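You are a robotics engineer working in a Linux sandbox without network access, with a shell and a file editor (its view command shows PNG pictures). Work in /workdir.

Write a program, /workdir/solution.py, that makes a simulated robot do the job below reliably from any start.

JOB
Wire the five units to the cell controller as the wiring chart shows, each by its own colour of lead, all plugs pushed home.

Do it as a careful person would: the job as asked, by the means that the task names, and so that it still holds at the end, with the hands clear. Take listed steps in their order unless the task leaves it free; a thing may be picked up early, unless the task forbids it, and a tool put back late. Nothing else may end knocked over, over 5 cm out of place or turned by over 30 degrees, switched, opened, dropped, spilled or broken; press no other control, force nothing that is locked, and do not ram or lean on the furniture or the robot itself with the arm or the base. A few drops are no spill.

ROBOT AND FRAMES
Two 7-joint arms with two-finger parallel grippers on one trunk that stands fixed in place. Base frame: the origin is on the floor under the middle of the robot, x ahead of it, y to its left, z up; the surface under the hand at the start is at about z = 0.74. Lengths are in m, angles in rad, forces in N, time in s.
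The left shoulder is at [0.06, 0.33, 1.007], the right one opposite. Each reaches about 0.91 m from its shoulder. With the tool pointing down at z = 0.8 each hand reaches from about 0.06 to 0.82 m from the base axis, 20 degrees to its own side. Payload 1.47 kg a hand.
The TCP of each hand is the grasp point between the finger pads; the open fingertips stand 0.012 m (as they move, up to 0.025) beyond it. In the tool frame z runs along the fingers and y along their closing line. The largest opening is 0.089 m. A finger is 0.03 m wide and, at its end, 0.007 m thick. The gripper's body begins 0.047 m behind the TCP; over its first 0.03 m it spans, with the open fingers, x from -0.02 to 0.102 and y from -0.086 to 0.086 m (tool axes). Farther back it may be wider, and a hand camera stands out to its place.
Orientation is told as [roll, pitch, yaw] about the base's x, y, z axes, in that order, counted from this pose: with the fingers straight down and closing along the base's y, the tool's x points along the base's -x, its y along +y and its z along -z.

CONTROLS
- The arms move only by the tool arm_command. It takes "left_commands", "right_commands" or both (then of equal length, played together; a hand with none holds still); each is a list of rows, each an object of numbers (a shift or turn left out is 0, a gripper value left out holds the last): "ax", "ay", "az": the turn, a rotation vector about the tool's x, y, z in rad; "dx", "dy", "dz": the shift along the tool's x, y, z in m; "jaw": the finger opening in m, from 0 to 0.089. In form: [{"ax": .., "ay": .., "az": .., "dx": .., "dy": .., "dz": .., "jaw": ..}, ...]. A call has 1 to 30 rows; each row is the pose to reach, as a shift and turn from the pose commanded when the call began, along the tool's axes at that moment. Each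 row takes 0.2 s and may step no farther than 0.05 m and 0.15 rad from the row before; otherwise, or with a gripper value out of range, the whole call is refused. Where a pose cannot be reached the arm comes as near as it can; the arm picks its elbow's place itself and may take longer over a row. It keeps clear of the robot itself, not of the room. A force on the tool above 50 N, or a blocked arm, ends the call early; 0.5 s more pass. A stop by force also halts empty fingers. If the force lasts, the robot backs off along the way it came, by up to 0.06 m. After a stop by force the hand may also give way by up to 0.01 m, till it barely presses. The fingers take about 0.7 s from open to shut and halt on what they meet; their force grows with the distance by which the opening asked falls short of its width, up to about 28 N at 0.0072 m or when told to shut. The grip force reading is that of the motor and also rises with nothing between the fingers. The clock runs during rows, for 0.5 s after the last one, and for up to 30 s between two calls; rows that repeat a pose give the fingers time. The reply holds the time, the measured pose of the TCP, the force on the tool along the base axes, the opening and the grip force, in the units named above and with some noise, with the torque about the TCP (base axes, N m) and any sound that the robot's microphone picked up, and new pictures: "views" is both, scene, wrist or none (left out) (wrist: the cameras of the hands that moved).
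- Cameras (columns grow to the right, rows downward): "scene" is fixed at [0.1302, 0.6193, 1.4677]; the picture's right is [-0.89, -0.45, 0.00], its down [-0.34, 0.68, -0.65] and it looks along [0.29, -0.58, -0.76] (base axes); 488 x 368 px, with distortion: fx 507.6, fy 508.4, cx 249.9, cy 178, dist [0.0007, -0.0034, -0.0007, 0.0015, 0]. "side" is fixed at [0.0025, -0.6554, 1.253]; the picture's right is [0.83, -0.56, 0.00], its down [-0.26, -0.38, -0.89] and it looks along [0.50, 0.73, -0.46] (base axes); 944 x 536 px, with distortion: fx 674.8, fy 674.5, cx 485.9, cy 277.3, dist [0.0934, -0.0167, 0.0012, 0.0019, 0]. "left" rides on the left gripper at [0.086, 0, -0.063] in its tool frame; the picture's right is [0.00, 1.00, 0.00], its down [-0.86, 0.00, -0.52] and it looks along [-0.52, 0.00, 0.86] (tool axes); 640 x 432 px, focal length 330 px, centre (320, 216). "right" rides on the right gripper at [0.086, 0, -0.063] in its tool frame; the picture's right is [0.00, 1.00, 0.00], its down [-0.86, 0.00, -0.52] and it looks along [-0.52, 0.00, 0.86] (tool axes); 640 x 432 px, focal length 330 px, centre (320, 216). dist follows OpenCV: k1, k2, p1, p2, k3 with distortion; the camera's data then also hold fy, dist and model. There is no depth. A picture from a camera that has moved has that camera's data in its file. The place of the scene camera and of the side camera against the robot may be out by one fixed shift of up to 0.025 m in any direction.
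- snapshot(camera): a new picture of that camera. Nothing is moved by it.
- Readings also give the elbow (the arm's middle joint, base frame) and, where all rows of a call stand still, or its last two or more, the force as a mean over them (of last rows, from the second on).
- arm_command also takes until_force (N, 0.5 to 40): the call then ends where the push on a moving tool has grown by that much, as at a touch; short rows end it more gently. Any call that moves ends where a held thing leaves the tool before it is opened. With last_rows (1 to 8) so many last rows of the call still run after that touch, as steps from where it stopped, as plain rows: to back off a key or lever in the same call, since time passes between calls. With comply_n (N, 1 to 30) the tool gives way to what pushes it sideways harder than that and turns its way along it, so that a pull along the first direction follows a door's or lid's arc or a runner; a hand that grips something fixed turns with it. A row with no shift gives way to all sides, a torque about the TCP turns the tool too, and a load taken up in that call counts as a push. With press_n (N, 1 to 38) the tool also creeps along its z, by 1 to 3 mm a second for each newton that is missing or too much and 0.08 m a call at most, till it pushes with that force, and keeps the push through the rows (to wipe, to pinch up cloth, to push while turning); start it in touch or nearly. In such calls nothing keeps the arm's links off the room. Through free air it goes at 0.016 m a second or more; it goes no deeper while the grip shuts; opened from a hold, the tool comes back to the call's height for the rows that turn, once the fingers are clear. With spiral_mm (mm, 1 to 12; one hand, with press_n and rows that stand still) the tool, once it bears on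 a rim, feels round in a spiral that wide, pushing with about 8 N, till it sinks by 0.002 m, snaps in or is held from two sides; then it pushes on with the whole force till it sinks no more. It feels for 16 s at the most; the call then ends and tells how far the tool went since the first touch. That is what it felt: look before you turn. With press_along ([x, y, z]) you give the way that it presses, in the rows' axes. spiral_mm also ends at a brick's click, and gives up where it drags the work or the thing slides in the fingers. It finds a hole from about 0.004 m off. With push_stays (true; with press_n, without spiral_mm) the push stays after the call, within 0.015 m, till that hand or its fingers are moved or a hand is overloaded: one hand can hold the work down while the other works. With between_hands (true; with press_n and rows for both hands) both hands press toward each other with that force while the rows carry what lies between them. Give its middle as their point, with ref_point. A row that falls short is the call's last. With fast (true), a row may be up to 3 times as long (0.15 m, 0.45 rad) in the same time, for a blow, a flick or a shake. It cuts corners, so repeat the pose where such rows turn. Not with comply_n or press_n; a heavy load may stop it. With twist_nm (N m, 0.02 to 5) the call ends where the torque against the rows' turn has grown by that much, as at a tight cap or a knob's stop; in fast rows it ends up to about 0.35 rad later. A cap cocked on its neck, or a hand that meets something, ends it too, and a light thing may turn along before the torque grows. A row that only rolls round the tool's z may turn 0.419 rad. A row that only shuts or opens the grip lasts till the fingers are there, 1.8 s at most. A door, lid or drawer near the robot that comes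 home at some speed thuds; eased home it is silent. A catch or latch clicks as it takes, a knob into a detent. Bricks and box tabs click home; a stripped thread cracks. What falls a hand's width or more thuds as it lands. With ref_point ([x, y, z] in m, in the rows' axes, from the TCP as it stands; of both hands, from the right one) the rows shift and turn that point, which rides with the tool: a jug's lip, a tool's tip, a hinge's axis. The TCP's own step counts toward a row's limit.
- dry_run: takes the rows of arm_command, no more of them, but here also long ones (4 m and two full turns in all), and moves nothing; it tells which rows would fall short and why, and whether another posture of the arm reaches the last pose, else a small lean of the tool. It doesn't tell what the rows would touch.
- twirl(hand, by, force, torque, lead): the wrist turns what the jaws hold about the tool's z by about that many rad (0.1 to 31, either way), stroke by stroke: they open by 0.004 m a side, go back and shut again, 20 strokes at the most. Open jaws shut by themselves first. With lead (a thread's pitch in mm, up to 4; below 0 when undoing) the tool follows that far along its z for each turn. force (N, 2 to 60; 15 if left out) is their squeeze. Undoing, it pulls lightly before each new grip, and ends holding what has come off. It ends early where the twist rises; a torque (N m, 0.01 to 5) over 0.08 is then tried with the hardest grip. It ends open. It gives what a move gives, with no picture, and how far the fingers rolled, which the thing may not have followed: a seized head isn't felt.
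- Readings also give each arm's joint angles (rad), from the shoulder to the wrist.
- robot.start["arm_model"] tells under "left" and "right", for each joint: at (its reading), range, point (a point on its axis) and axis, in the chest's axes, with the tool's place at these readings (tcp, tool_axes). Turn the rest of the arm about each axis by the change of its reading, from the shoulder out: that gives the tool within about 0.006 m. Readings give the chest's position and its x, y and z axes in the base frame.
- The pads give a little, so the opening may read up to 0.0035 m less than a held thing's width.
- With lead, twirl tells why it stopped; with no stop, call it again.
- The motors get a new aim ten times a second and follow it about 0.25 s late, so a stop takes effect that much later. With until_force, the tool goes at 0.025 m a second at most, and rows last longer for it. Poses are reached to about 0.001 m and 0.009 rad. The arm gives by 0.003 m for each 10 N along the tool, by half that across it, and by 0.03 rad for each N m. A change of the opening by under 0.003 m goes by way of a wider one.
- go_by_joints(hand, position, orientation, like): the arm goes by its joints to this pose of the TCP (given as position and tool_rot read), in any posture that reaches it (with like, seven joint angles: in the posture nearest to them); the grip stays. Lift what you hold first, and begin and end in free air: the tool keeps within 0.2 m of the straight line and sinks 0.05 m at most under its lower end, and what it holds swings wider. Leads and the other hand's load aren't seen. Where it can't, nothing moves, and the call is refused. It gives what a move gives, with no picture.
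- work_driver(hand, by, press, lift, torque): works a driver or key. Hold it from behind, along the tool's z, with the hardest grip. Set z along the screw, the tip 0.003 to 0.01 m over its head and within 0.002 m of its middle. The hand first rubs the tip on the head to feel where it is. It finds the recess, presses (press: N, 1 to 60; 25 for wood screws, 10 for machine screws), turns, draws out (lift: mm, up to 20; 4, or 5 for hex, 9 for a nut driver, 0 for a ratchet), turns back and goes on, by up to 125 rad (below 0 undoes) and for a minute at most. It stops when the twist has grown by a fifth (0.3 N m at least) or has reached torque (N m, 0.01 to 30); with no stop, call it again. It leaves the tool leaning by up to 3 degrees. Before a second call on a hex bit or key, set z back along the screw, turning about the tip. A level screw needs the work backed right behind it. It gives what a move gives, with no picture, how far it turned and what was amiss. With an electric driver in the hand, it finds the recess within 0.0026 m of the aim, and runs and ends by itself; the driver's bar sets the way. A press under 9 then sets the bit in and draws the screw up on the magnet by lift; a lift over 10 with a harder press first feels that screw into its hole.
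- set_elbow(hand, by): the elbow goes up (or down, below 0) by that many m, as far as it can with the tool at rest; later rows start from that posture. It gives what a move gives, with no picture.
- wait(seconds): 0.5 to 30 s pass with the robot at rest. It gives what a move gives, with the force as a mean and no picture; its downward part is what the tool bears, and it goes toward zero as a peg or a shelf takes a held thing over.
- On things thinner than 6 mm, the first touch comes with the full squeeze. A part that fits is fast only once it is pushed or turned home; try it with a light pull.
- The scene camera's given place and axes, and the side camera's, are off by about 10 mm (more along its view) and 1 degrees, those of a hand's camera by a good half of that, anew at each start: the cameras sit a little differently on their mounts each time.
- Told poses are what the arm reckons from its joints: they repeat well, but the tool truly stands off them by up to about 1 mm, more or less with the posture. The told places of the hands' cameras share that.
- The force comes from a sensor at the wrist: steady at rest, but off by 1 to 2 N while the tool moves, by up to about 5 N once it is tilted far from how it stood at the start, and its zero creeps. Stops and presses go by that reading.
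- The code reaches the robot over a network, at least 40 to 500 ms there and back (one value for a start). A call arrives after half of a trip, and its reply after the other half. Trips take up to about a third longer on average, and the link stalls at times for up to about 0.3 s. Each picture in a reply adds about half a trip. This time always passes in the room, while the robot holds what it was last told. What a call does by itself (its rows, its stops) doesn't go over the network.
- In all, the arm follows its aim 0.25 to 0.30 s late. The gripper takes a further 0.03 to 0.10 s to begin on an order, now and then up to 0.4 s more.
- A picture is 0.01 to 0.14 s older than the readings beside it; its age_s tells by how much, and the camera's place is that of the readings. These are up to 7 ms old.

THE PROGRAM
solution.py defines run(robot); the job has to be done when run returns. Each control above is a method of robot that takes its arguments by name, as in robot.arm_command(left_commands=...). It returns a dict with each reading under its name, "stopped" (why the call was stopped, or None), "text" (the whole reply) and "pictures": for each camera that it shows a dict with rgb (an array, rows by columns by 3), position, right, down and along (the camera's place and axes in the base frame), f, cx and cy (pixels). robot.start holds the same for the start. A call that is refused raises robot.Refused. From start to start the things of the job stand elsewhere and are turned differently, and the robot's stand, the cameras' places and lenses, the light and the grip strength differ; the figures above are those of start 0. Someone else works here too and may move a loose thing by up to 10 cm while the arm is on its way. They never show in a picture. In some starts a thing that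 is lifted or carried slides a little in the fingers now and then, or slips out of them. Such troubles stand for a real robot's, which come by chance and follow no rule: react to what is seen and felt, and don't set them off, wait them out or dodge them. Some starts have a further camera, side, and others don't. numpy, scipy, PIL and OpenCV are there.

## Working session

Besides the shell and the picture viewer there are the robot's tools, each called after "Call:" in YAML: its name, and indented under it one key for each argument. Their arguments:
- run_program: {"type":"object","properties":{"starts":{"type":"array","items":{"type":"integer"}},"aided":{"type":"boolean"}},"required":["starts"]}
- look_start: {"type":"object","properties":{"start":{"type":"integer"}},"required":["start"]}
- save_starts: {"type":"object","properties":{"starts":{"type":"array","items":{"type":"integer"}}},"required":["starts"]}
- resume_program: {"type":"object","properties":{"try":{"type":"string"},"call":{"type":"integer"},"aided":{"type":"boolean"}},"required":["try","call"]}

Start 0 reads:
t: 0.0
left_position: [0.4056, 0.2223, 1.0909]
left_tool_rot: [-0.002, 0.004, 0.002]
left_force: [0.0, 0.0, 0.0]
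left_torque: [0.0, 0.0, 0.0]
left_gripper_width: 0.0888
left_gripper_force: 0.0
left_joint angles: [0.637, -0.405, -0.264, 2.066, -0.101, 1.47, -2.737]
left_elbow: [0.013, 0.3819, 1.296]
right_position: [0.371, -0.1254, 1.093]
right_tool_rot: [0.0, 0.0, 0.0]
right_force: [0.0, 0.0, 0.0]
right_torque: [0.0, 0.0, 0.0]
right_gripper_width: 0.0888
right_gripper_force: 0.0
right_joint angles: [1.044, -0.386, -0.367, 2.033, -0.136, 1.473, -2.428]
right_elbow: [0.044, -0.396, 1.297]
chest position: [-0.0, -0.0002, 1.007]
chest axes: [[1.0, 0.0004, 0.0], [-0.0004, 1.0, 0.0], [0.0, 0.0, 1.0]]
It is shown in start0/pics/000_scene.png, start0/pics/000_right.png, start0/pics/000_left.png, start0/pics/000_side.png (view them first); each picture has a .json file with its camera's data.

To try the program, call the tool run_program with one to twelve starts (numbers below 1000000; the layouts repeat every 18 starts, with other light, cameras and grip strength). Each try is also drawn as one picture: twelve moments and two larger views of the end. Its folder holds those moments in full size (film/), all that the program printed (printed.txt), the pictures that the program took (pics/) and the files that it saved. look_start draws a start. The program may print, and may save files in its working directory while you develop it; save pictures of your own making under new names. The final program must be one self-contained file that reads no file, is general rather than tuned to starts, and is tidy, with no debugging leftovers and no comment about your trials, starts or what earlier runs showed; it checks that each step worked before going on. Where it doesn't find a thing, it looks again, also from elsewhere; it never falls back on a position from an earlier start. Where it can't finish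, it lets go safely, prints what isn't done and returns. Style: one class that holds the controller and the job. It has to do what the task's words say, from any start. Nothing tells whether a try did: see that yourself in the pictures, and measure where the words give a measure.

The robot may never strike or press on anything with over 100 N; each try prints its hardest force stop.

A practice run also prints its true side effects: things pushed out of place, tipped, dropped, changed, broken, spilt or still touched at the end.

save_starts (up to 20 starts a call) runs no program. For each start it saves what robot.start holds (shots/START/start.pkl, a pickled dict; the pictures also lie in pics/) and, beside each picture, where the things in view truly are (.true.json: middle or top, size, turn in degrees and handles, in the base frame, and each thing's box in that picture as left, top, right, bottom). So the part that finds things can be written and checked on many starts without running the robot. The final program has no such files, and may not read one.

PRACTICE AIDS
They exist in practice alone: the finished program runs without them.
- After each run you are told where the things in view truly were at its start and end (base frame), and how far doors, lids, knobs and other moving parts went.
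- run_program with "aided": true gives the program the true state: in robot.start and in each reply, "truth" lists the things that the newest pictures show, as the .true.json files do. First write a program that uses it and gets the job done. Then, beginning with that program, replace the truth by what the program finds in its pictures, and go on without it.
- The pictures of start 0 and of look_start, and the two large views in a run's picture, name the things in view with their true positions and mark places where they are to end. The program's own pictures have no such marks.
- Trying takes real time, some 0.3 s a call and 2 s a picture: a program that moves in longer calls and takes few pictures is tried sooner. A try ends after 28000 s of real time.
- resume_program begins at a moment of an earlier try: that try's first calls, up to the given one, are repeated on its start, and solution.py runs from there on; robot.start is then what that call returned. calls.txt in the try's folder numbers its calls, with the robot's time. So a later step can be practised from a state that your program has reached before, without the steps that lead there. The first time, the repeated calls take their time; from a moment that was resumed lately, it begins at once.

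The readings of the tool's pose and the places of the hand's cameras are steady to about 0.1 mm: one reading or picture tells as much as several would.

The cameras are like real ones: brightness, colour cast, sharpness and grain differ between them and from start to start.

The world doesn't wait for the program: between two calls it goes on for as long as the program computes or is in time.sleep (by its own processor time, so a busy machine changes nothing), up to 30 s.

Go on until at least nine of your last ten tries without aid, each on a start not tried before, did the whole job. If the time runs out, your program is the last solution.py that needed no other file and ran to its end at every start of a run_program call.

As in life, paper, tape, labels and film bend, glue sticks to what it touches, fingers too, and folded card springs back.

```bash
cd /workdir; ls -laR . | head -50; for f in start0/pics/*.json; do echo $f; cat $f; echo; done; nproc; free -g; python3 -c "import cv2, scipy, numpy; print(cv2.__version__, scipy.__version__, numpy.__version__)"
```

```text
.:
total 16
drwxr-xr-x  4 agent agent 4096 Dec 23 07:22 .
drwxr-xr-x 22 root  root  4096 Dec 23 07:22 ..
drwxr-xr-x  2 agent agent 4096 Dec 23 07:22 pics
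drwxr-xr-x  3 agent agent 4096 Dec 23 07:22 start0

./pics:
total 8
drwxr-xr-x 2 agent agent 4096 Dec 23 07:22 .
drwxr-xr-x 4 agent agent 4096 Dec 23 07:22 ..

./start0:
total 12
drwxr-xr-x 3 agent agent 4096 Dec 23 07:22 .
drwxr-xr-x 4 agent agent 4096 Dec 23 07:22 ..
drwxr-xr-x 2 agent agent 4096 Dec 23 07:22 pics

./start0/pics:
total 1804
drwxr-xr-x 2 agent agent   4096 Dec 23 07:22 .
drwxr-xr-x 3 agent agent   4096 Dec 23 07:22 ..
-rw-r--r-- 1 agent agent    197 Jan  1  1970 000_left.json
-rw-r--r-- 1 agent agent 419424 Jan  1  1970 000_left.png
-rw-r--r-- 1 agent agent    195 Jan  1  1970 000_right.json
-rw-r--r-- 1 agent agent 414750 Jan  1  1970 000_right.png
-rw-r--r-- 1 agent agent    277 Jan  1  1970 000_scene.json
-rw-r--r-- 1 agent agent 315263 Jan  1  1970 000_scene.png
-rw-r--r-- 1 agent agent    275 Jan  1  1970 000_side.json
-rw-r--r-- 1 agent agent 665281 Jan  1  1970 000_side.png
start0/pics/000_left.json
{"position": [0.3202, 0.2218, 1.1547], "right": [-0.0008, 1.0, -0.0022], "down": [0.8575, 0.0018, 0.5145], "along": [0.5145, -0.0014, -0.8575], "f": 329.8, "cx": 320.0, "cy": 216.0, "age_s": 0.044}
start0/pics/000_right.json
{"position": [0.2854, -0.1246, 1.1556], "right": [0.0004, 1.0, -0.001], "down": [0.8562, 0.0002, 0.5167], "along": [0.5167, -0.001, -0.8562], "f": 329.8, "cx": 320.0, "cy": 216.0, "age_s": 0.049}
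start0/pics/000_scene.json
{"position": [0.1302, 0.6193, 1.4677], "right": [-0.8948, -0.4465, 0.0], "down": [-0.3381, 0.6777, -0.653], "along": [0.2915, -0.5843, -0.7574], "f": 507.6, "cx": 249.9, "cy": 178.0, "fy": 508.4, "dist": [0.0007, -0.0034, -0.0007, 0.0015, 0], "model": "radial", "age_s": 0.049}
start0/pics/000_side.json
{"position": [0.0025, -0.6554, 1.253], "right": [0.8277, -0.5612, 0.0], "down": [-0.2606, -0.3843, -0.8857], "along": [0.4971, 0.7331, -0.4643], "f": 674.8, "cx": 485.9, "cy": 277.3, "fy": 674.5, "dist": [0.0934, -0.0167, 0.0012, 0.0019, 0], "model": "radial", "age_s": 0.05}
2
               total        used        free      shared  buff/cache   available
Mem:               3           0           3           0           0           3
Swap:              0           0           0
4.12.0 1.16.1 2.3.5
```

View /workdir/start0/pics/000_scene.png

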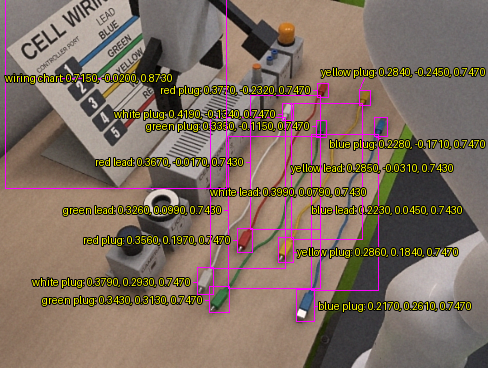

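View /workdir/start0/pics/000_right.png

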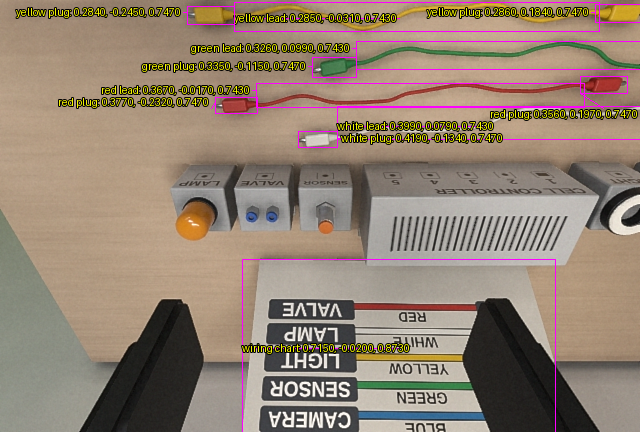

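View /workdir/start0/pics/000_left.png

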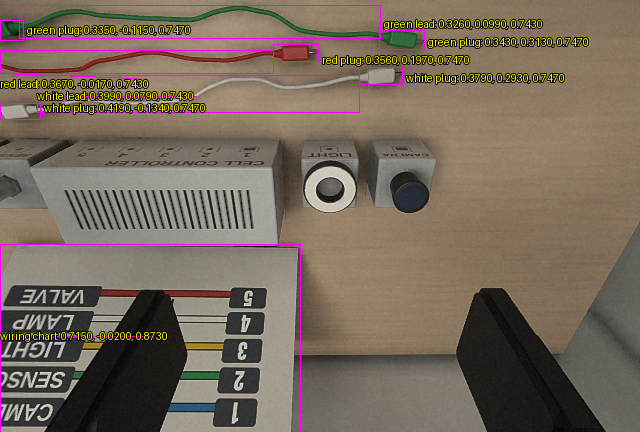

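View /workdir/start0/pics/000_side.png

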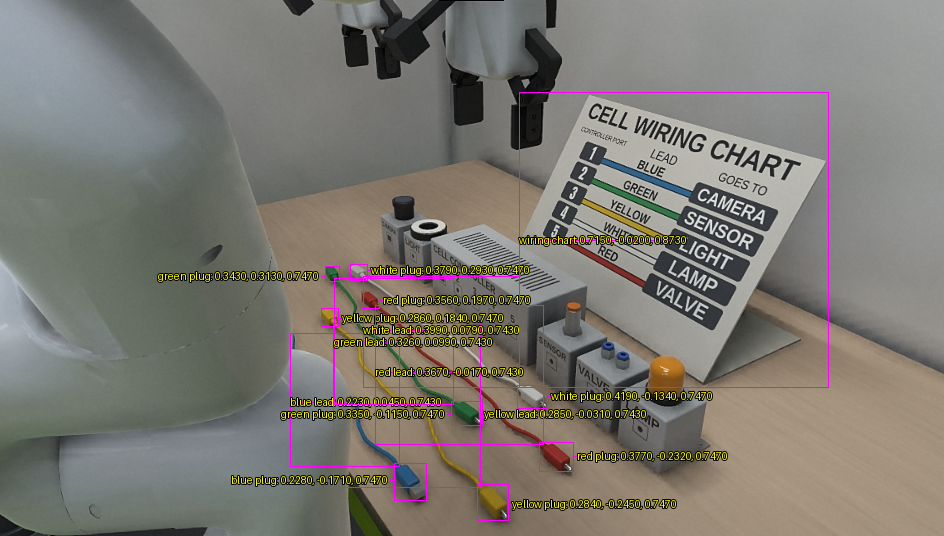

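Call:
save_starts:
  starts: [0,1,2,3,4,5,6,7,8,9,10,11,12,13,14,15,16,17]

```text
shots/0: start.pkl, pics/000_scene.true.json, pics/000_right.true.json, pics/000_left.true.json, pics/000_side.true.json
shots/1: start.pkl, pics/000_scene.true.json, pics/000_right.true.json, pics/000_left.true.json, pics/000_side.true.json
shots/2: start.pkl, pics/000_scene.true.json, pics/000_right.true.json, pics/000_left.true.json, pics/000_side.true.json
shots/3: start.pkl, pics/000_scene.true.json, pics/000_right.true.json, pics/000_left.true.json, pics/000_side.true.json
shots/4: start.pkl, pics/000_scene.true.json, pics/000_right.true.json, pics/000_left.true.json, pics/000_side.true.json
shots/5: start.pkl, pics/000_scene.true.json, pics/000_right.true.json, pics/000_left.true.json, pics/000_side.true.json
shots/6: start.pkl, pics/000_scene.true.json, pics/000_right.true.json, pics/000_left.true.json, pics/000_side.true.json
shots/7: start.pkl, pics/000_scene.true.json, pics/000_right.true.json, pics/000_left.true.json, pics/000_side.true.json
shots/8: start.pkl, pics/000_scene.true.json, pics/000_right.true.json, pics/000_left.true.json, pics/000_side.true.json
shots/9: start.pkl, pics/000_scene.true.json, pics/000_right.true.json, pics/000_left.true.json, pics/000_side.true.json
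shots/10: start.pkl, pics/000_scene.true.json, pics/000_right.true.json, pics/000_left.true.json, pics/000_side.true.json
shots/11: start.pkl, pics/000_scene.true.json, pics/000_right.true.json, pics/000_left.true.json, pics/000_side.true.json
shots/12: start.pkl, pics/000_scene.true.json, pics/000_right.true.json, pics/000_left.true.json, pics/000_side.true.json
shots/13: start.pkl, pics/000_scene.true.json, pics/000_right.true.json, pics/000_left.true.json, pics/000_side.true.json
shots/14: start.pkl, pics/000_scene.true.json, pics/000_right.true.json, pics/000_left.true.json, pics/000_side.true.json
shots/15: start.pkl, pics/000_scene.true.json, pics/000_right.true.json, pics/000_left.true.json, pics/000_side.true.json
shots/16: start.pkl, pics/000_scene.true.json, pics/000_right.true.json, pics/000_left.true.json, pics/000_side.true.json
shots/17: start.pkl, pics/000_scene.true.json, pics/000_right.true.json, pics/000_left.true.json, pics/000_side.true.json
```

Call:
look_start:
  start: 1

```text
t: 0.0
left_position: [0.4387, 0.1471, 1.0473]
left_tool_rot: [0.0, 0.0, 0.0]
left_force: [0.0, 0.0, 0.0]
left_torque: [0.0, 0.0, 0.0]
left_gripper_width: 0.0888
left_gripper_force: 0.1
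left_joint angles: [0.703, -0.204, -0.229, 2.021, -0.047, 1.319, -2.649]
left_elbow: [0.0599, 0.3451, 1.3042]
right_position: [0.4087, -0.2173, 1.0294]
right_tool_rot: [-0.002, -0.002, 0.0]
right_force: [0.0, 0.0, 0.0]
right_torque: [0.0, 0.0, 0.0]
right_gripper_width: 0.0888
right_gripper_force: 0.1
right_joint angles: [1.377, -0.625, -0.827, 2.213, -0.454, 1.4, -2.405]
right_elbow: [0.0711, -0.4771, 1.265]
chest position: [0.0002, -0.0, 1.0069]
chest axes: [[1.0, 0.0004, 0.0], [-0.0004, 1.0, 0.0], [0.0, 0.0, 1.0]]
pictures: runs/002_start1/pics/000_scene.png, runs/002_start1/pics/000_right.png, runs/002_start1/pics/000_left.png, runs/002_start1/pics/000_side.png
```

```bash
cd /workdir; ls; ls shots/0 shots/0/pics; for f in shots/0/pics/*.true.json; do echo $f; cat $f; echo; done; python3 -c "
import pickle
d=pickle.load(open('shots/0/start.pkl','rb'))
for k,v in d.items():
    if k=='pictures':
        for c,p in v.items():
            print(c,{kk:(vv.shape if kk=='rgb' else vv) for kk,vv in p.items()})
    else: print(k,v)
"
```

```text
pics
runs
shots
start0
shots/0:
pics
start.pkl

shots/0/pics:
000_left.json
000_left.png
000_left.true.json
000_right.json
000_right.png
000_right.true.json
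000_scene.json
000_scene.png
000_scene.true.json
000_side.json
000_side.png
000_side.true.json
shots/0/pics/000_left.true.json
{"time_s": 0.0, "things": [{"name": "blue lead", "centre": [0.223, 0.045, 0.743], "corners": [[0.218, 0.237, 0.747], [0.227, -0.147, 0.747], [0.227, -0.147, 0.747], [0.218, 0.237, 0.747]], "top_z": 0.748}, {"name": "blue plug", "centre": [0.217, 0.261, 0.747], "size": [0.015, 0.015, 0.053], "yaw": 1.0, "tilt": 90, "foot_top_z": [0.74, 0.755]}, {"name": "blue plug", "centre": [0.228, -0.171, 0.747], "size": [0.015, 0.015, 0.053], "yaw": -179.0, "tilt": 90, "foot_top_z": [0.74, 0.755]}, {"name": "yellow lead", "centre": [0.285, -0.031, 0.743], "corners": [[0.286, 0.161, 0.747], [0.284, -0.223, 0.747], [0.284, -0.223, 0.747], [0.286, 0.161, 0.747]], "top_z": 0.748}, {"name": "yellow plug", "centre": [0.286, 0.184, 0.747], "size": [0.015, 0.015, 0.05], "yaw": 0.0, "tilt": 90, "foot_top_z": [0.74, 0.755]}, {"name": "yellow plug", "centre": [0.284, -0.245, 0.747], "size": [0.015, 0.015, 0.05], "yaw": -180.0, "tilt": 90, "foot_top_z": [0.74, 0.755]}, {"name": "green lead", "centre": [0.326, 0.099, 0.743], "corners": [[0.34, 0.29, 0.747], [0.332, -0.093, 0.747], [0.332, -0.093, 0.747], [0.34, 0.29, 0.747]], "top_z": 0.748, "box": [19, 5, 380, 38]}, {"name": "green plug", "centre": [0.343, 0.313, 0.747], "size": [0.015, 0.015, 0.05], "yaw": -6.0, "tilt": 90, "foot_top_z": [0.74, 0.755], "box": [379, 30, 424, 49]}, {"name": "green plug", "centre": [0.335, -0.115, 0.747], "size": [0.015, 0.015, 0.05], "yaw": -170.0, "tilt": 90, "foot_top_z": [0.74, 0.755], "box": [0, 20, 23, 40]}, {"name": "red lead", "centre": [0.367, -0.017, 0.743], "corners": [[0.357, 0.174, 0.747], [0.376, -0.209, 0.747], [0.376, -0.209, 0.747], [0.357, 0.174, 0.747]], "top_z": 0.748, "box":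 [0, 50, 273, 73]}, {"name": "red plug", "centre": [0.356, 0.197, 0.747], "size": [0.015, 0.015, 0.05], "yaw": 3.0, "tilt": 90, "foot_top_z": [0.74, 0.755], "box": [273, 44, 318, 61]}, {"name": "red plug", "centre": [0.377, -0.232, 0.747], "size": [0.015, 0.015, 0.05], "yaw": -177.0, "tilt": 90, "foot_top_z": [0.74, 0.755]}, {"name": "white lead", "centre": [0.399, 0.079, 0.743], "corners": [[0.382, 0.271, 0.747], [0.417, -0.112, 0.747], [0.417, -0.112, 0.747], [0.382, 0.271, 0.747]], "top_z": 0.748, "box": [37, 75, 359, 112]}, {"name": "white plug", "centre": [0.379, 0.293, 0.747], "size": [0.015, 0.015, 0.05], "yaw": 5.0, "tilt": 90, "foot_top_z": [0.74, 0.755], "box": [359, 67, 402, 84]}, {"name": "white plug", "centre": [0.419, -0.134, 0.747], "size": [0.015, 0.015, 0.05], "yaw": -175.0, "tilt": 90, "foot_top_z": [0.74, 0.755], "box": [0, 103, 40, 119]}, {"name": "wiring chart", "centre": [0.715, -0.02, 0.873], "size": [0.42, 0.193, 0.265], "yaw": -91.0, "tilt": 0, "foot_top_z": [0.74, 1.005], "box": [0, 244, 300, 432]}]}
shots/0/pics/000_right.true.json
{"time_s": 0.0, "things": [{"name": "blue lead", "centre": [0.223, 0.045, 0.743], "corners": [[0.218, 0.237, 0.747], [0.227, -0.147, 0.747], [0.227, -0.147, 0.747], [0.218, 0.237, 0.747]], "top_z": 0.748}, {"name": "blue plug", "centre": [0.217, 0.261, 0.747], "size": [0.015, 0.015, 0.053], "yaw": 1.0, "tilt": 90, "foot_top_z": [0.74, 0.755]}, {"name": "blue plug", "centre": [0.228, -0.171, 0.747], "size": [0.015, 0.015, 0.053], "yaw": -179.0, "tilt": 90, "foot_top_z": [0.74, 0.755]}, {"name": "yellow lead", "centre": [0.285, -0.031, 0.743], "corners": [[0.286, 0.161, 0.747], [0.284, -0.223, 0.747], [0.284, -0.223, 0.747], [0.286, 0.161, 0.747]], "top_z": 0.748, "box": [234, 2, 599, 31]}, {"name": "yellow plug", "centre":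 [0.286, 0.184, 0.747], "size": [0.015, 0.015, 0.05], "yaw": 0.0, "tilt": 90, "foot_top_z": [0.74, 0.755], "box": [595, 4, 640, 22]}, {"name": "yellow plug", "centre": [0.284, -0.245, 0.747], "size": [0.015, 0.015, 0.05], "yaw": -180.0, "tilt": 90, "foot_top_z": [0.74, 0.755], "box": [187, 6, 234, 24]}, {"name": "green lead", "centre": [0.326, 0.099, 0.743], "corners": [[0.34, 0.29, 0.747], [0.332, -0.093, 0.747], [0.332, -0.093, 0.747], [0.34, 0.29, 0.747]], "top_z": 0.748, "box": [356, 41, 640, 69]}, {"name": "green plug", "centre": [0.343, 0.313, 0.747], "size": [0.015, 0.015, 0.05], "yaw": -6.0, "tilt": 90, "foot_top_z": [0.74, 0.755]}, {"name": "green plug", "centre": [0.335, -0.115, 0.747], "size": [0.015, 0.015, 0.05], "yaw": -170.0, "tilt": 90, "foot_top_z": [0.74, 0.755], "box": [312, 57, 356, 77]}, {"name": "red lead", "centre": [0.367, -0.017, 0.743], "corners": [[0.357, 0.174, 0.747], [0.376, -0.209, 0.747], [0.376, -0.209, 0.747], [0.357, 0.174, 0.747]], "top_z": 0.748, "box": [256, 83, 584, 107]}, {"name": "red plug", "centre": [0.356, 0.197, 0.747], "size": [0.015, 0.015, 0.05], "yaw": 3.0, "tilt": 90, "foot_top_z": [0.74, 0.755], "box": [580, 76, 627, 93]}, {"name": "red plug", "centre": [0.377, -0.232, 0.747], "size": [0.015, 0.015, 0.05], "yaw": -177.0, "tilt": 90, "foot_top_z": [0.74, 0.755], "box": [215, 97, 257, 113]}, {"name": "white lead", "centre": [0.399, 0.079, 0.743], "corners": [[0.382, 0.271, 0.747], [0.417, -0.112, 0.747], [0.417, -0.112, 0.747], [0.382, 0.271, 0.747]], "top_z": 0.748, "box": [337, 106, 640, 139]}, {"name": "white plug", "centre": [0.379, 0.293, 0.747], "size": [0.015, 0.015, 0.05], "yaw": 5.0, "tilt": 90, "foot_top_z": [0.74, 0.755]}, {"name": "white plug", "centre": [0.419, -0.134, 0.747], "size": [0.015, 0.015, 0.05], "yaw":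 -175.0, "tilt": 90, "foot_top_z": [0.74, 0.755], "box": [298, 131, 337, 147]}, {"name": "wiring chart", "centre": [0.715, -0.02, 0.873], "size": [0.42, 0.193, 0.265], "yaw": -91.0, "tilt": 0, "foot_top_z": [0.74, 1.005], "box": [242, 259, 555, 432]}]}
shots/0/pics/000_scene.true.json
{"time_s": 0.0, "things": [{"name": "blue lead", "centre": [0.223, 0.045, 0.743], "corners": [[0.218, 0.237, 0.747], [0.227, -0.147, 0.747], [0.227, -0.147, 0.747], [0.218, 0.237, 0.747]], "top_z": 0.748, "box": [311, 134, 378, 290]}, {"name": "blue plug", "centre": [0.217, 0.261, 0.747], "size": [0.015, 0.015, 0.053], "yaw": 1.0, "tilt": 90, "foot_top_z": [0.74, 0.755], "box": [296, 289, 314, 321]}, {"name": "blue plug", "centre": [0.228, -0.171, 0.747], "size": [0.015, 0.015, 0.053], "yaw": -179.0, "tilt": 90, "foot_top_z": [0.74, 0.755], "box": [374, 117, 387, 136]}, {"name": "yellow lead", "centre": [0.285, -0.031, 0.743], "corners": [[0.286, 0.161, 0.747], [0.284, -0.223, 0.747], [0.284, -0.223, 0.747], [0.286, 0.161, 0.747]], "top_z": 0.748, "box": [291, 103, 362, 239]}, {"name": "yellow plug", "centre": [0.286, 0.184, 0.747], "size": [0.015, 0.015, 0.05], "yaw": 0.0, "tilt": 90, "foot_top_z": [0.74, 0.755], "box": [278, 237, 293, 262]}, {"name": "yellow plug", "centre": [0.284, -0.245, 0.747], "size": [0.015, 0.015, 0.05], "yaw": -180.0, "tilt": 90, "foot_top_z": [0.74, 0.755], "box": [359, 90, 370, 105]}, {"name": "green lead", "centre": [0.326, 0.099, 0.743], "corners": [[0.34, 0.29, 0.747], [0.332, -0.093, 0.747], [0.332, -0.093, 0.747], [0.34, 0.29, 0.747]], "top_z": 0.748, "box": [228, 136, 320, 288]}, {"name": "green plug", "centre": [0.343, 0.313, 0.747], "size": [0.015, 0.015, 0.05], "yaw": -6.0, "tilt": 90, "foot_top_z": [0.74, 0.755], "box": [209, 286, 229, 312]}, {"name":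 "green plug", "centre": [0.335, -0.115, 0.747], "size": [0.015, 0.015, 0.05], "yaw": -170.0, "tilt": 90, "foot_top_z": [0.74, 0.755], "box": [316, 120, 326, 137]}, {"name": "red lead", "centre": [0.367, -0.017, 0.743], "corners": [[0.357, 0.174, 0.747], [0.376, -0.209, 0.747], [0.376, -0.209, 0.747], [0.357, 0.174, 0.747]], "top_z": 0.748, "box": [250, 95, 320, 229]}, {"name": "red plug", "centre": [0.356, 0.197, 0.747], "size": [0.015, 0.015, 0.05], "yaw": 3.0, "tilt": 90, "foot_top_z": [0.74, 0.755], "box": [237, 228, 252, 252]}, {"name": "red plug", "centre": [0.377, -0.232, 0.747], "size": [0.015, 0.015, 0.05], "yaw": -177.0, "tilt": 90, "foot_top_z": [0.74, 0.755], "box": [317, 83, 328, 97]}, {"name": "white lead", "centre": [0.399, 0.079, 0.743], "corners": [[0.382, 0.271, 0.747], [0.417, -0.112, 0.747], [0.417, -0.112, 0.747], [0.382, 0.271, 0.747]], "top_z": 0.748, "box": [210, 117, 285, 268]}, {"name": "white plug", "centre": [0.379, 0.293, 0.747], "size": [0.015, 0.015, 0.05], "yaw": 5.0, "tilt": 90, "foot_top_z": [0.74, 0.755], "box": [197, 267, 213, 294]}, {"name": "white plug", "centre": [0.419, -0.134, 0.747], "size": [0.015, 0.015, 0.05], "yaw": -175.0, "tilt": 90, "foot_top_z": [0.74, 0.755], "box": [282, 103, 293, 120]}, {"name": "wiring chart", "centre": [0.715, -0.02, 0.873], "size": [0.42, 0.193, 0.265], "yaw": -91.0, "tilt": 0, "foot_top_z": [0.74, 1.005], "box": [5, -15, 226, 188]}]}
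shots/0/pics/000_side.true.json
{"time_s": 0.0, "things": [{"name": "blue lead", "centre": [0.223, 0.045, 0.743], "corners": [[0.218, 0.237, 0.747], [0.227, -0.147, 0.747], [0.227, -0.147, 0.747], [0.218, 0.237, 0.747]], "top_z": 0.748, "box": [290, 333, 399, 466]}, {"name": "blue plug", "centre": [0.217, 0.261, 0.747], "size": [0.015, 0.015, 0.053], "yaw": 1.0, "tilt": 90, "foot_top_z": [0.74, 0.755]}, {"name": "blue plug", "centre": [0.228, -0.171, 0.747], "size": [0.015, 0.015, 0.053], "yaw": -179.0, "tilt": 90, "foot_top_z": [0.74, 0.755], "box": [394, 463, 426, 500]}, {"name": "yellow lead", "centre": [0.285, -0.031, 0.743], "corners": [[0.286, 0.161, 0.747], [0.284, -0.223, 0.747], [0.284, -0.223, 0.747], [0.286, 0.161, 0.747]], "top_z": 0.748, "box": [333, 323, 480, 487]}, {"name": "yellow plug", "centre": [0.286, 0.184, 0.747], "size": [0.015, 0.015, 0.05], "yaw": 0.0, "tilt": 90, "foot_top_z": [0.74, 0.755], "box": [321, 308, 338, 326]}, {"name": "yellow plug", "centre": [0.284, -0.245, 0.747], "size": [0.015, 0.015, 0.05], "yaw": -180.0, "tilt": 90, "foot_top_z": [0.74, 0.755], "box": [477, 484, 508, 520]}, {"name": "green lead", "centre": [0.326, 0.099, 0.743], "corners": [[0.34, 0.29, 0.747], [0.332, -0.093, 0.747], [0.332, -0.093, 0.747], [0.34, 0.29, 0.747]], "top_z": 0.748, "box": [334, 278, 453, 404]}, {"name": "green plug", "centre": [0.343, 0.313, 0.747], "size": [0.015, 0.015, 0.05], "yaw": -6.0, "tilt": 90, "foot_top_z": [0.74, 0.755], "box": [325, 266, 339, 281]}, {"name": "green plug", "centre": [0.335, -0.115, 0.747], "size": [0.015, 0.015, 0.05], "yaw": -170.0, "tilt": 90, "foot_top_z": [0.74, 0.755], "box": [451, 401, 482, 425]}, {"name": "red lead", "centre": [0.367, -0.017, 0.743], "corners": [[0.357, 0.174, 0.747], [0.376, -0.209, 0.747], [0.376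, -0.209, 0.747], [0.357, 0.174, 0.747]], "top_z": 0.748, "box": [375, 305, 543, 444]}, {"name": "red plug", "centre": [0.356, 0.197, 0.747], "size": [0.015, 0.015, 0.05], "yaw": 3.0, "tilt": 90, "foot_top_z": [0.74, 0.755], "box": [361, 291, 379, 308]}, {"name": "red plug", "centre": [0.377, -0.232, 0.747], "size": [0.015, 0.015, 0.05], "yaw": -177.0, "tilt": 90, "foot_top_z": [0.74, 0.755], "box": [539, 442, 573, 471]}, {"name": "white lead", "centre": [0.399, 0.079, 0.743], "corners": [[0.382, 0.271, 0.747], [0.417, -0.112, 0.747], [0.417, -0.112, 0.747], [0.382, 0.271, 0.747]], "top_z": 0.748, "box": [363, 276, 519, 387]}, {"name": "white plug", "centre": [0.379, 0.293, 0.747], "size": [0.015, 0.015, 0.05], "yaw": 5.0, "tilt": 90, "foot_top_z": [0.74, 0.755], "box": [350, 264, 367, 280]}, {"name": "white plug", "centre": [0.419, -0.134, 0.747], "size": [0.015, 0.015, 0.05], "yaw": -175.0, "tilt": 90, "foot_top_z": [0.74, 0.755], "box": [517, 385, 547, 408]}, {"name": "wiring chart", "centre": [0.715, -0.02, 0.873], "size": [0.42, 0.193, 0.265], "yaw": -91.0, "tilt": 0, "foot_top_z": [0.74, 1.005], "box": [519, 92, 828, 387]}]}
stopped None
text t: 0.0
left_position: [0.4056, 0.2223, 1.0909]
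left_tool_rot: [-0.002, 0.004, 0.002]
left_force: [0.0, 0.0, 0.0]
left_torque: [0.0, 0.0, 0.0]
left_gripper_width: 0.0888
left_gripper_force: 0.0
left_joint angles: [0.637, -0.405, -0.264, 2.066, -0.101, 1.47, -2.737]
left_elbow: [0.013, 0.3819, 1.296]
right_position: [0.371, -0.1254, 1.093]
right_tool_rot: [0.0, 0.0, 0.0]
right_force: [0.0, 0.0, 0.0]
right_torque: [0.0, 0.0, 0.0]
right_gripper_width: 0.0888
right_gripper_force: 0.0
right_joint angles: [1.044, -0.386, -0.367, 2.033, -0.136, 1.473, -2.428]
right_elbow: [0.044, -0.396, 1.297]
chest position: [-0.0, -0.0002, 1.007]
chest axes: [[1.0, 0.0004, 0.0], [-0.0004, 1.0, 0.0], [0.0, 0.0, 1.0]]
t 0.0
left_position [0.4056, 0.2223, 1.0909]
left_tool_rot [-0.002, 0.004, 0.002]
left_force [0.0, 0.0, 0.0]
left_torque [0.0, 0.0, 0.0]
left_gripper_width 0.0888
left_gripper_force 0.0
left_joint angles [0.637, -0.405, -0.264, 2.066, -0.101, 1.47, -2.737]
left_elbow [0.013, 0.3819, 1.296]
right_position [0.371, -0.1254, 1.093]
right_tool_rot [0.0, 0.0, 0.0]
right_force [0.0, 0.0, 0.0]
right_torque [0.0, 0.0, 0.0]
right_gripper_width 0.0888
right_gripper_force 0.0
right_joint angles [1.044, -0.386, -0.367, 2.033, -0.136, 1.473, -2.428]
right_elbow [0.044, -0.396, 1.297]
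chest position [-0.0, -0.0002, 1.007]
chest axes [[1.0, 0.0004, 0.0], [-0.0004, 1.0, 0.0], [0.0, 0.0, 1.0]]
scene {'position': array([0.1302, 0.6193, 1.4677]), 'right': array([-0.8948, -0.4465,  0.    ]), 'down': array([-0.3381,  0.6777, -0.653 ]), 'along': array([ 0.2915, -0.5843, -0.7574]), 'f': 507.6, 'cx': 249.9, 'cy': 178.0, 'fy': 508.4, 'dist': array([ 0.0007, -0.0034, -0.0007,  0.0015,  0.    ]), 'model': 'radial', 'age_s': 0.049, 'rgb': (368, 488, 3)}
right {'position': array([ 0.2854, -0.1246,  1.1556]), 'right': array([ 4.e-04,  1.e+00, -1.e-03]), 'down': array([8.562e-01, 2.000e-04, 5.167e-01]), 'along': array([ 0.5167, -0.001 , -0.8562]), 'f': 329.8, 'cx': 320.0, 'cy': 216.0, 'age_s': 0.049, 'rgb': (432, 640, 3)}
left {'position': array([0.3202, 0.2218, 1.1547]), 'right': array([-8.0e-04,  1.0e+00, -2.2e-03]), 'down': array([0.8575, 0.0018, 0.5145]), 'along': array([ 0.5145, -0.0014, -0.8575]), 'f': 329.8, 'cx': 320.0, 'cy': 216.0, 'age_s': 0.044, 'rgb': (432, 640, 3)}
side {'position': array([ 0.0025, -0.6554,  1.253 ]), 'right': array([ 0.8277, -0.5612,  0.    ]), 'down': array([-0.2606, -0.3843, -0.8857]), 'along': array([ 0.4971,  0.7331, -0.4643]), 'f': 674.8, 'cx': 485.9, 'cy': 277.3, 'fy': 674.5, 'dist': array([ 0.0934, -0.0167,  0.0012,  0.0019,  0.    ]), 'model': 'radial', 'age_s': 0.05, 'rgb': (536, 944, 3)}
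arm_model {'left': {'at': [0.63652, -0.40474, -0.26372, 2.0663, -0.1014, 1.47027, -2.73685], 'range': [[-3.05433, 3.05433], [-2.02458, 2.05949], [-3.05433, 3.05433], [-0.05236, 3.15905], [-3.05433, 3.05433], [-1.65806, 3.10669], [-3.05433, 3.05433]], 'point': [[0.06, 0.33, 0.0], [0.06, 0.33, 0.0], [-0.0328, 0.3986, 0.2693], [0.0128, 0.3819, 0.2893], [0.3365, 0.2523, 0.3308], [0.3365, 0.2523, 0.3308], [0.4062, 0.2223, 0.2337]], 'axis': [[0.0, 0.0, -1.0], [0.5944, 0.8042, 0.0], [0.3167, -0.234, -0.9192], [0.3811, 0.9188, -0.1027], [-0.9147, 0.3908, 0.1026], [0.3927, 0.9197, -0.002], [0.0028, 0.001, 1.0]], 'slides': [False, False, False, False, False, False, False], 'tcp': [0.4057, 0.2222, 0.0839], 'tool_axes': [[-1.0, -0.0011, 0.0028], [-0.0011, 1.0, -0.001], [-0.0028, -0.001, -1.0]]}, 'right': {'at': [1.04301, -0.38624, -0.36704, 2.03296, -0.13631, 1.47253, -2.42723], 'range': [[-3.05433, 3.05433], [-2.02458, 2.05949], [-3.05433, 3.05433], [-0.05236, 3.15905], [-3.05433, 3.05433], [-1.65806, 3.10669], [-3.05433, 3.05433]], 'point': [[0.06, -0.33, 0.0], [0.06, -0.33, 0.0], [0.0044, -0.4254, 0.2714], [0.0436, -0.3956, 0.2899], [0.3137, -0.1753, 0.3326], [0.3137, -0.1753, 0.3326], [0.3711, -0.1256, 0.2356]], 'axis': [[0.0, 0.0, 1.0], [-0.8639, 0.5036, 0.0], [-0.1897, -0.3255, 0.9263], [-0.639, 0.7573, 0.1352], [0.7518, 0.652, -0.0984], [-0.6552, 0.7555, 0.0], [-0.0002, -0.0001, -1.0]], 'slides': [False, False, False, False, False, False, False], 'tcp': [0.371, -0.1256, 0.0858], 'tool_axes': [[-1.0, 0.0, 0.0002], [0.0, 1.0, -0.0001], [-0.0002, -0.0001, -1.0]]}}
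```

```bash
cd /workdir; mkdir -p tmp; cat > montage.py <<'E'
import pickle, numpy as np, cv2, sys
def load(s): return pickle.load(open(f'shots/{s}/start.pkl','rb'))
for cam,nm in (('side','side'),('right','right'),('left','left'),('scene','scene')):
  for part in range(3):
    ims=[]
    for s in range(part*6,part*6+6):
        d=load(s)
        if cam in d['pictures']:
            im=d['pictures'][cam]['rgb'].copy()
        else: im=np.zeros((432,640,3),np.uint8)
        if part==0 or True: print(s,cam,im.shape, d['pictures'][cam]['f'] if cam in d['pictures'] else None)
        im=cv2.resize(im,(760,432)) if cam=='side' else cv2.resize(im,(640,432))
        cv2.putText(im,str(s),(5,25),0,1,(255,0,0),2)
        ims.append(im)
    M=np.vstack([np.hstack(ims[i:i+2]) for i in (0,2,4)])
    cv2.imwrite(f'tmp/m_{nm}_{part}.png',M[:,:,::-1])
E
python3 montage.py
```

```text
0 side (536, 944, 3) 674.8
1 side (536, 944, 3) 730.2
2 side (536, 944, 3) 730.2
3 side (536, 944, 3) 730.2
4 side (536, 944, 3) 664.9
5 side (536, 944, 3) 730.2
6 side (536, 944, 3) 726.3
7 side (536, 944, 3) 677.2
8 side (536, 944, 3) 730.2
9 side (536, 944, 3) 654.1
10 side (536, 944, 3) 610.2
11 side (536, 944, 3) 730.2
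12 side (536, 944, 3) 730.2
13 side (536, 944, 3) 730.2
14 side (536, 944, 3) 730.2
15 side (536, 944, 3) 730.2
16 side (536, 944, 3) 623.0
17 side (536, 944, 3) 730.2
0 right (432, 640, 3) 329.8
1 right (432, 640, 3) 329.8
2 right (432, 640, 3) 329.8
3 right (432, 640, 3) 329.8
4 right (432, 640, 3) 329.8
5 right (432, 640, 3) 329.8
6 right (432, 640, 3) 329.8
7 right (432, 640, 3) 329.8
8 right (432, 640, 3) 329.8
9 right (432, 640, 3) 329.8
10 right (432, 640, 3) 329.8
11 right (432, 640, 3) 329.8
12 right (432, 640, 3) 329.8
13 right (432, 640, 3) 329.8
14 right (432, 640, 3) 329.8
15 right (432, 640, 3) 329.8
16 right (432, 640, 3) 329.8
17 right (432, 640, 3) 329.8
0 left (432, 640, 3) 329.8
1 left (432, 640, 3) 329.8
2 left (432, 640, 3) 329.8
3 left (432, 640, 3) 329.8
4 left (432, 640, 3) 329.8
5 left (432, 640, 3) 329.8
6 left (432, 640, 3) 329.8
7 left (432, 640, 3) 329.8
8 left (432, 640, 3) 329.8
9 left (432, 640, 3) 329.8
10 left (432, 640, 3) 329.8
11 left (432, 640, 3) 329.8
12 left (432, 640, 3) 329.8
13 left (432, 640, 3) 329.8
14 left (432, 640, 3) 329.8
15 left (432, 640, 3) 329.8
16 left (432, 640, 3) 329.8
17 left (432, 640, 3) 329.8
0 scene (368, 488, 3) 507.6
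1 scene (368, 488, 3) 504.6
2 scene (368, 488, 3) 442.3
3 scene (368, 488, 3) 417.2
4 scene (368, 488, 3) 453.3
5 scene (368, 488, 3) 435.5
6 scene (368, 488, 3) 203.4
7 scene (368, 488, 3) 466.5
8 scene (368, 488, 3) 507.6
9 scene (368, 488, 3) 507.6
10 scene (368, 488, 3) 399.9
11 scene (368, 488, 3) 416.9
12 scene (368, 488, 3) 499.4
13 scene (368, 488, 3) 507.6
14 scene (368, 488, 3) 507.6
15 scene (368, 488, 3) 507.6
16 scene (368, 488, 3) 399.0
17 scene (368, 488, 3) 434.9
```

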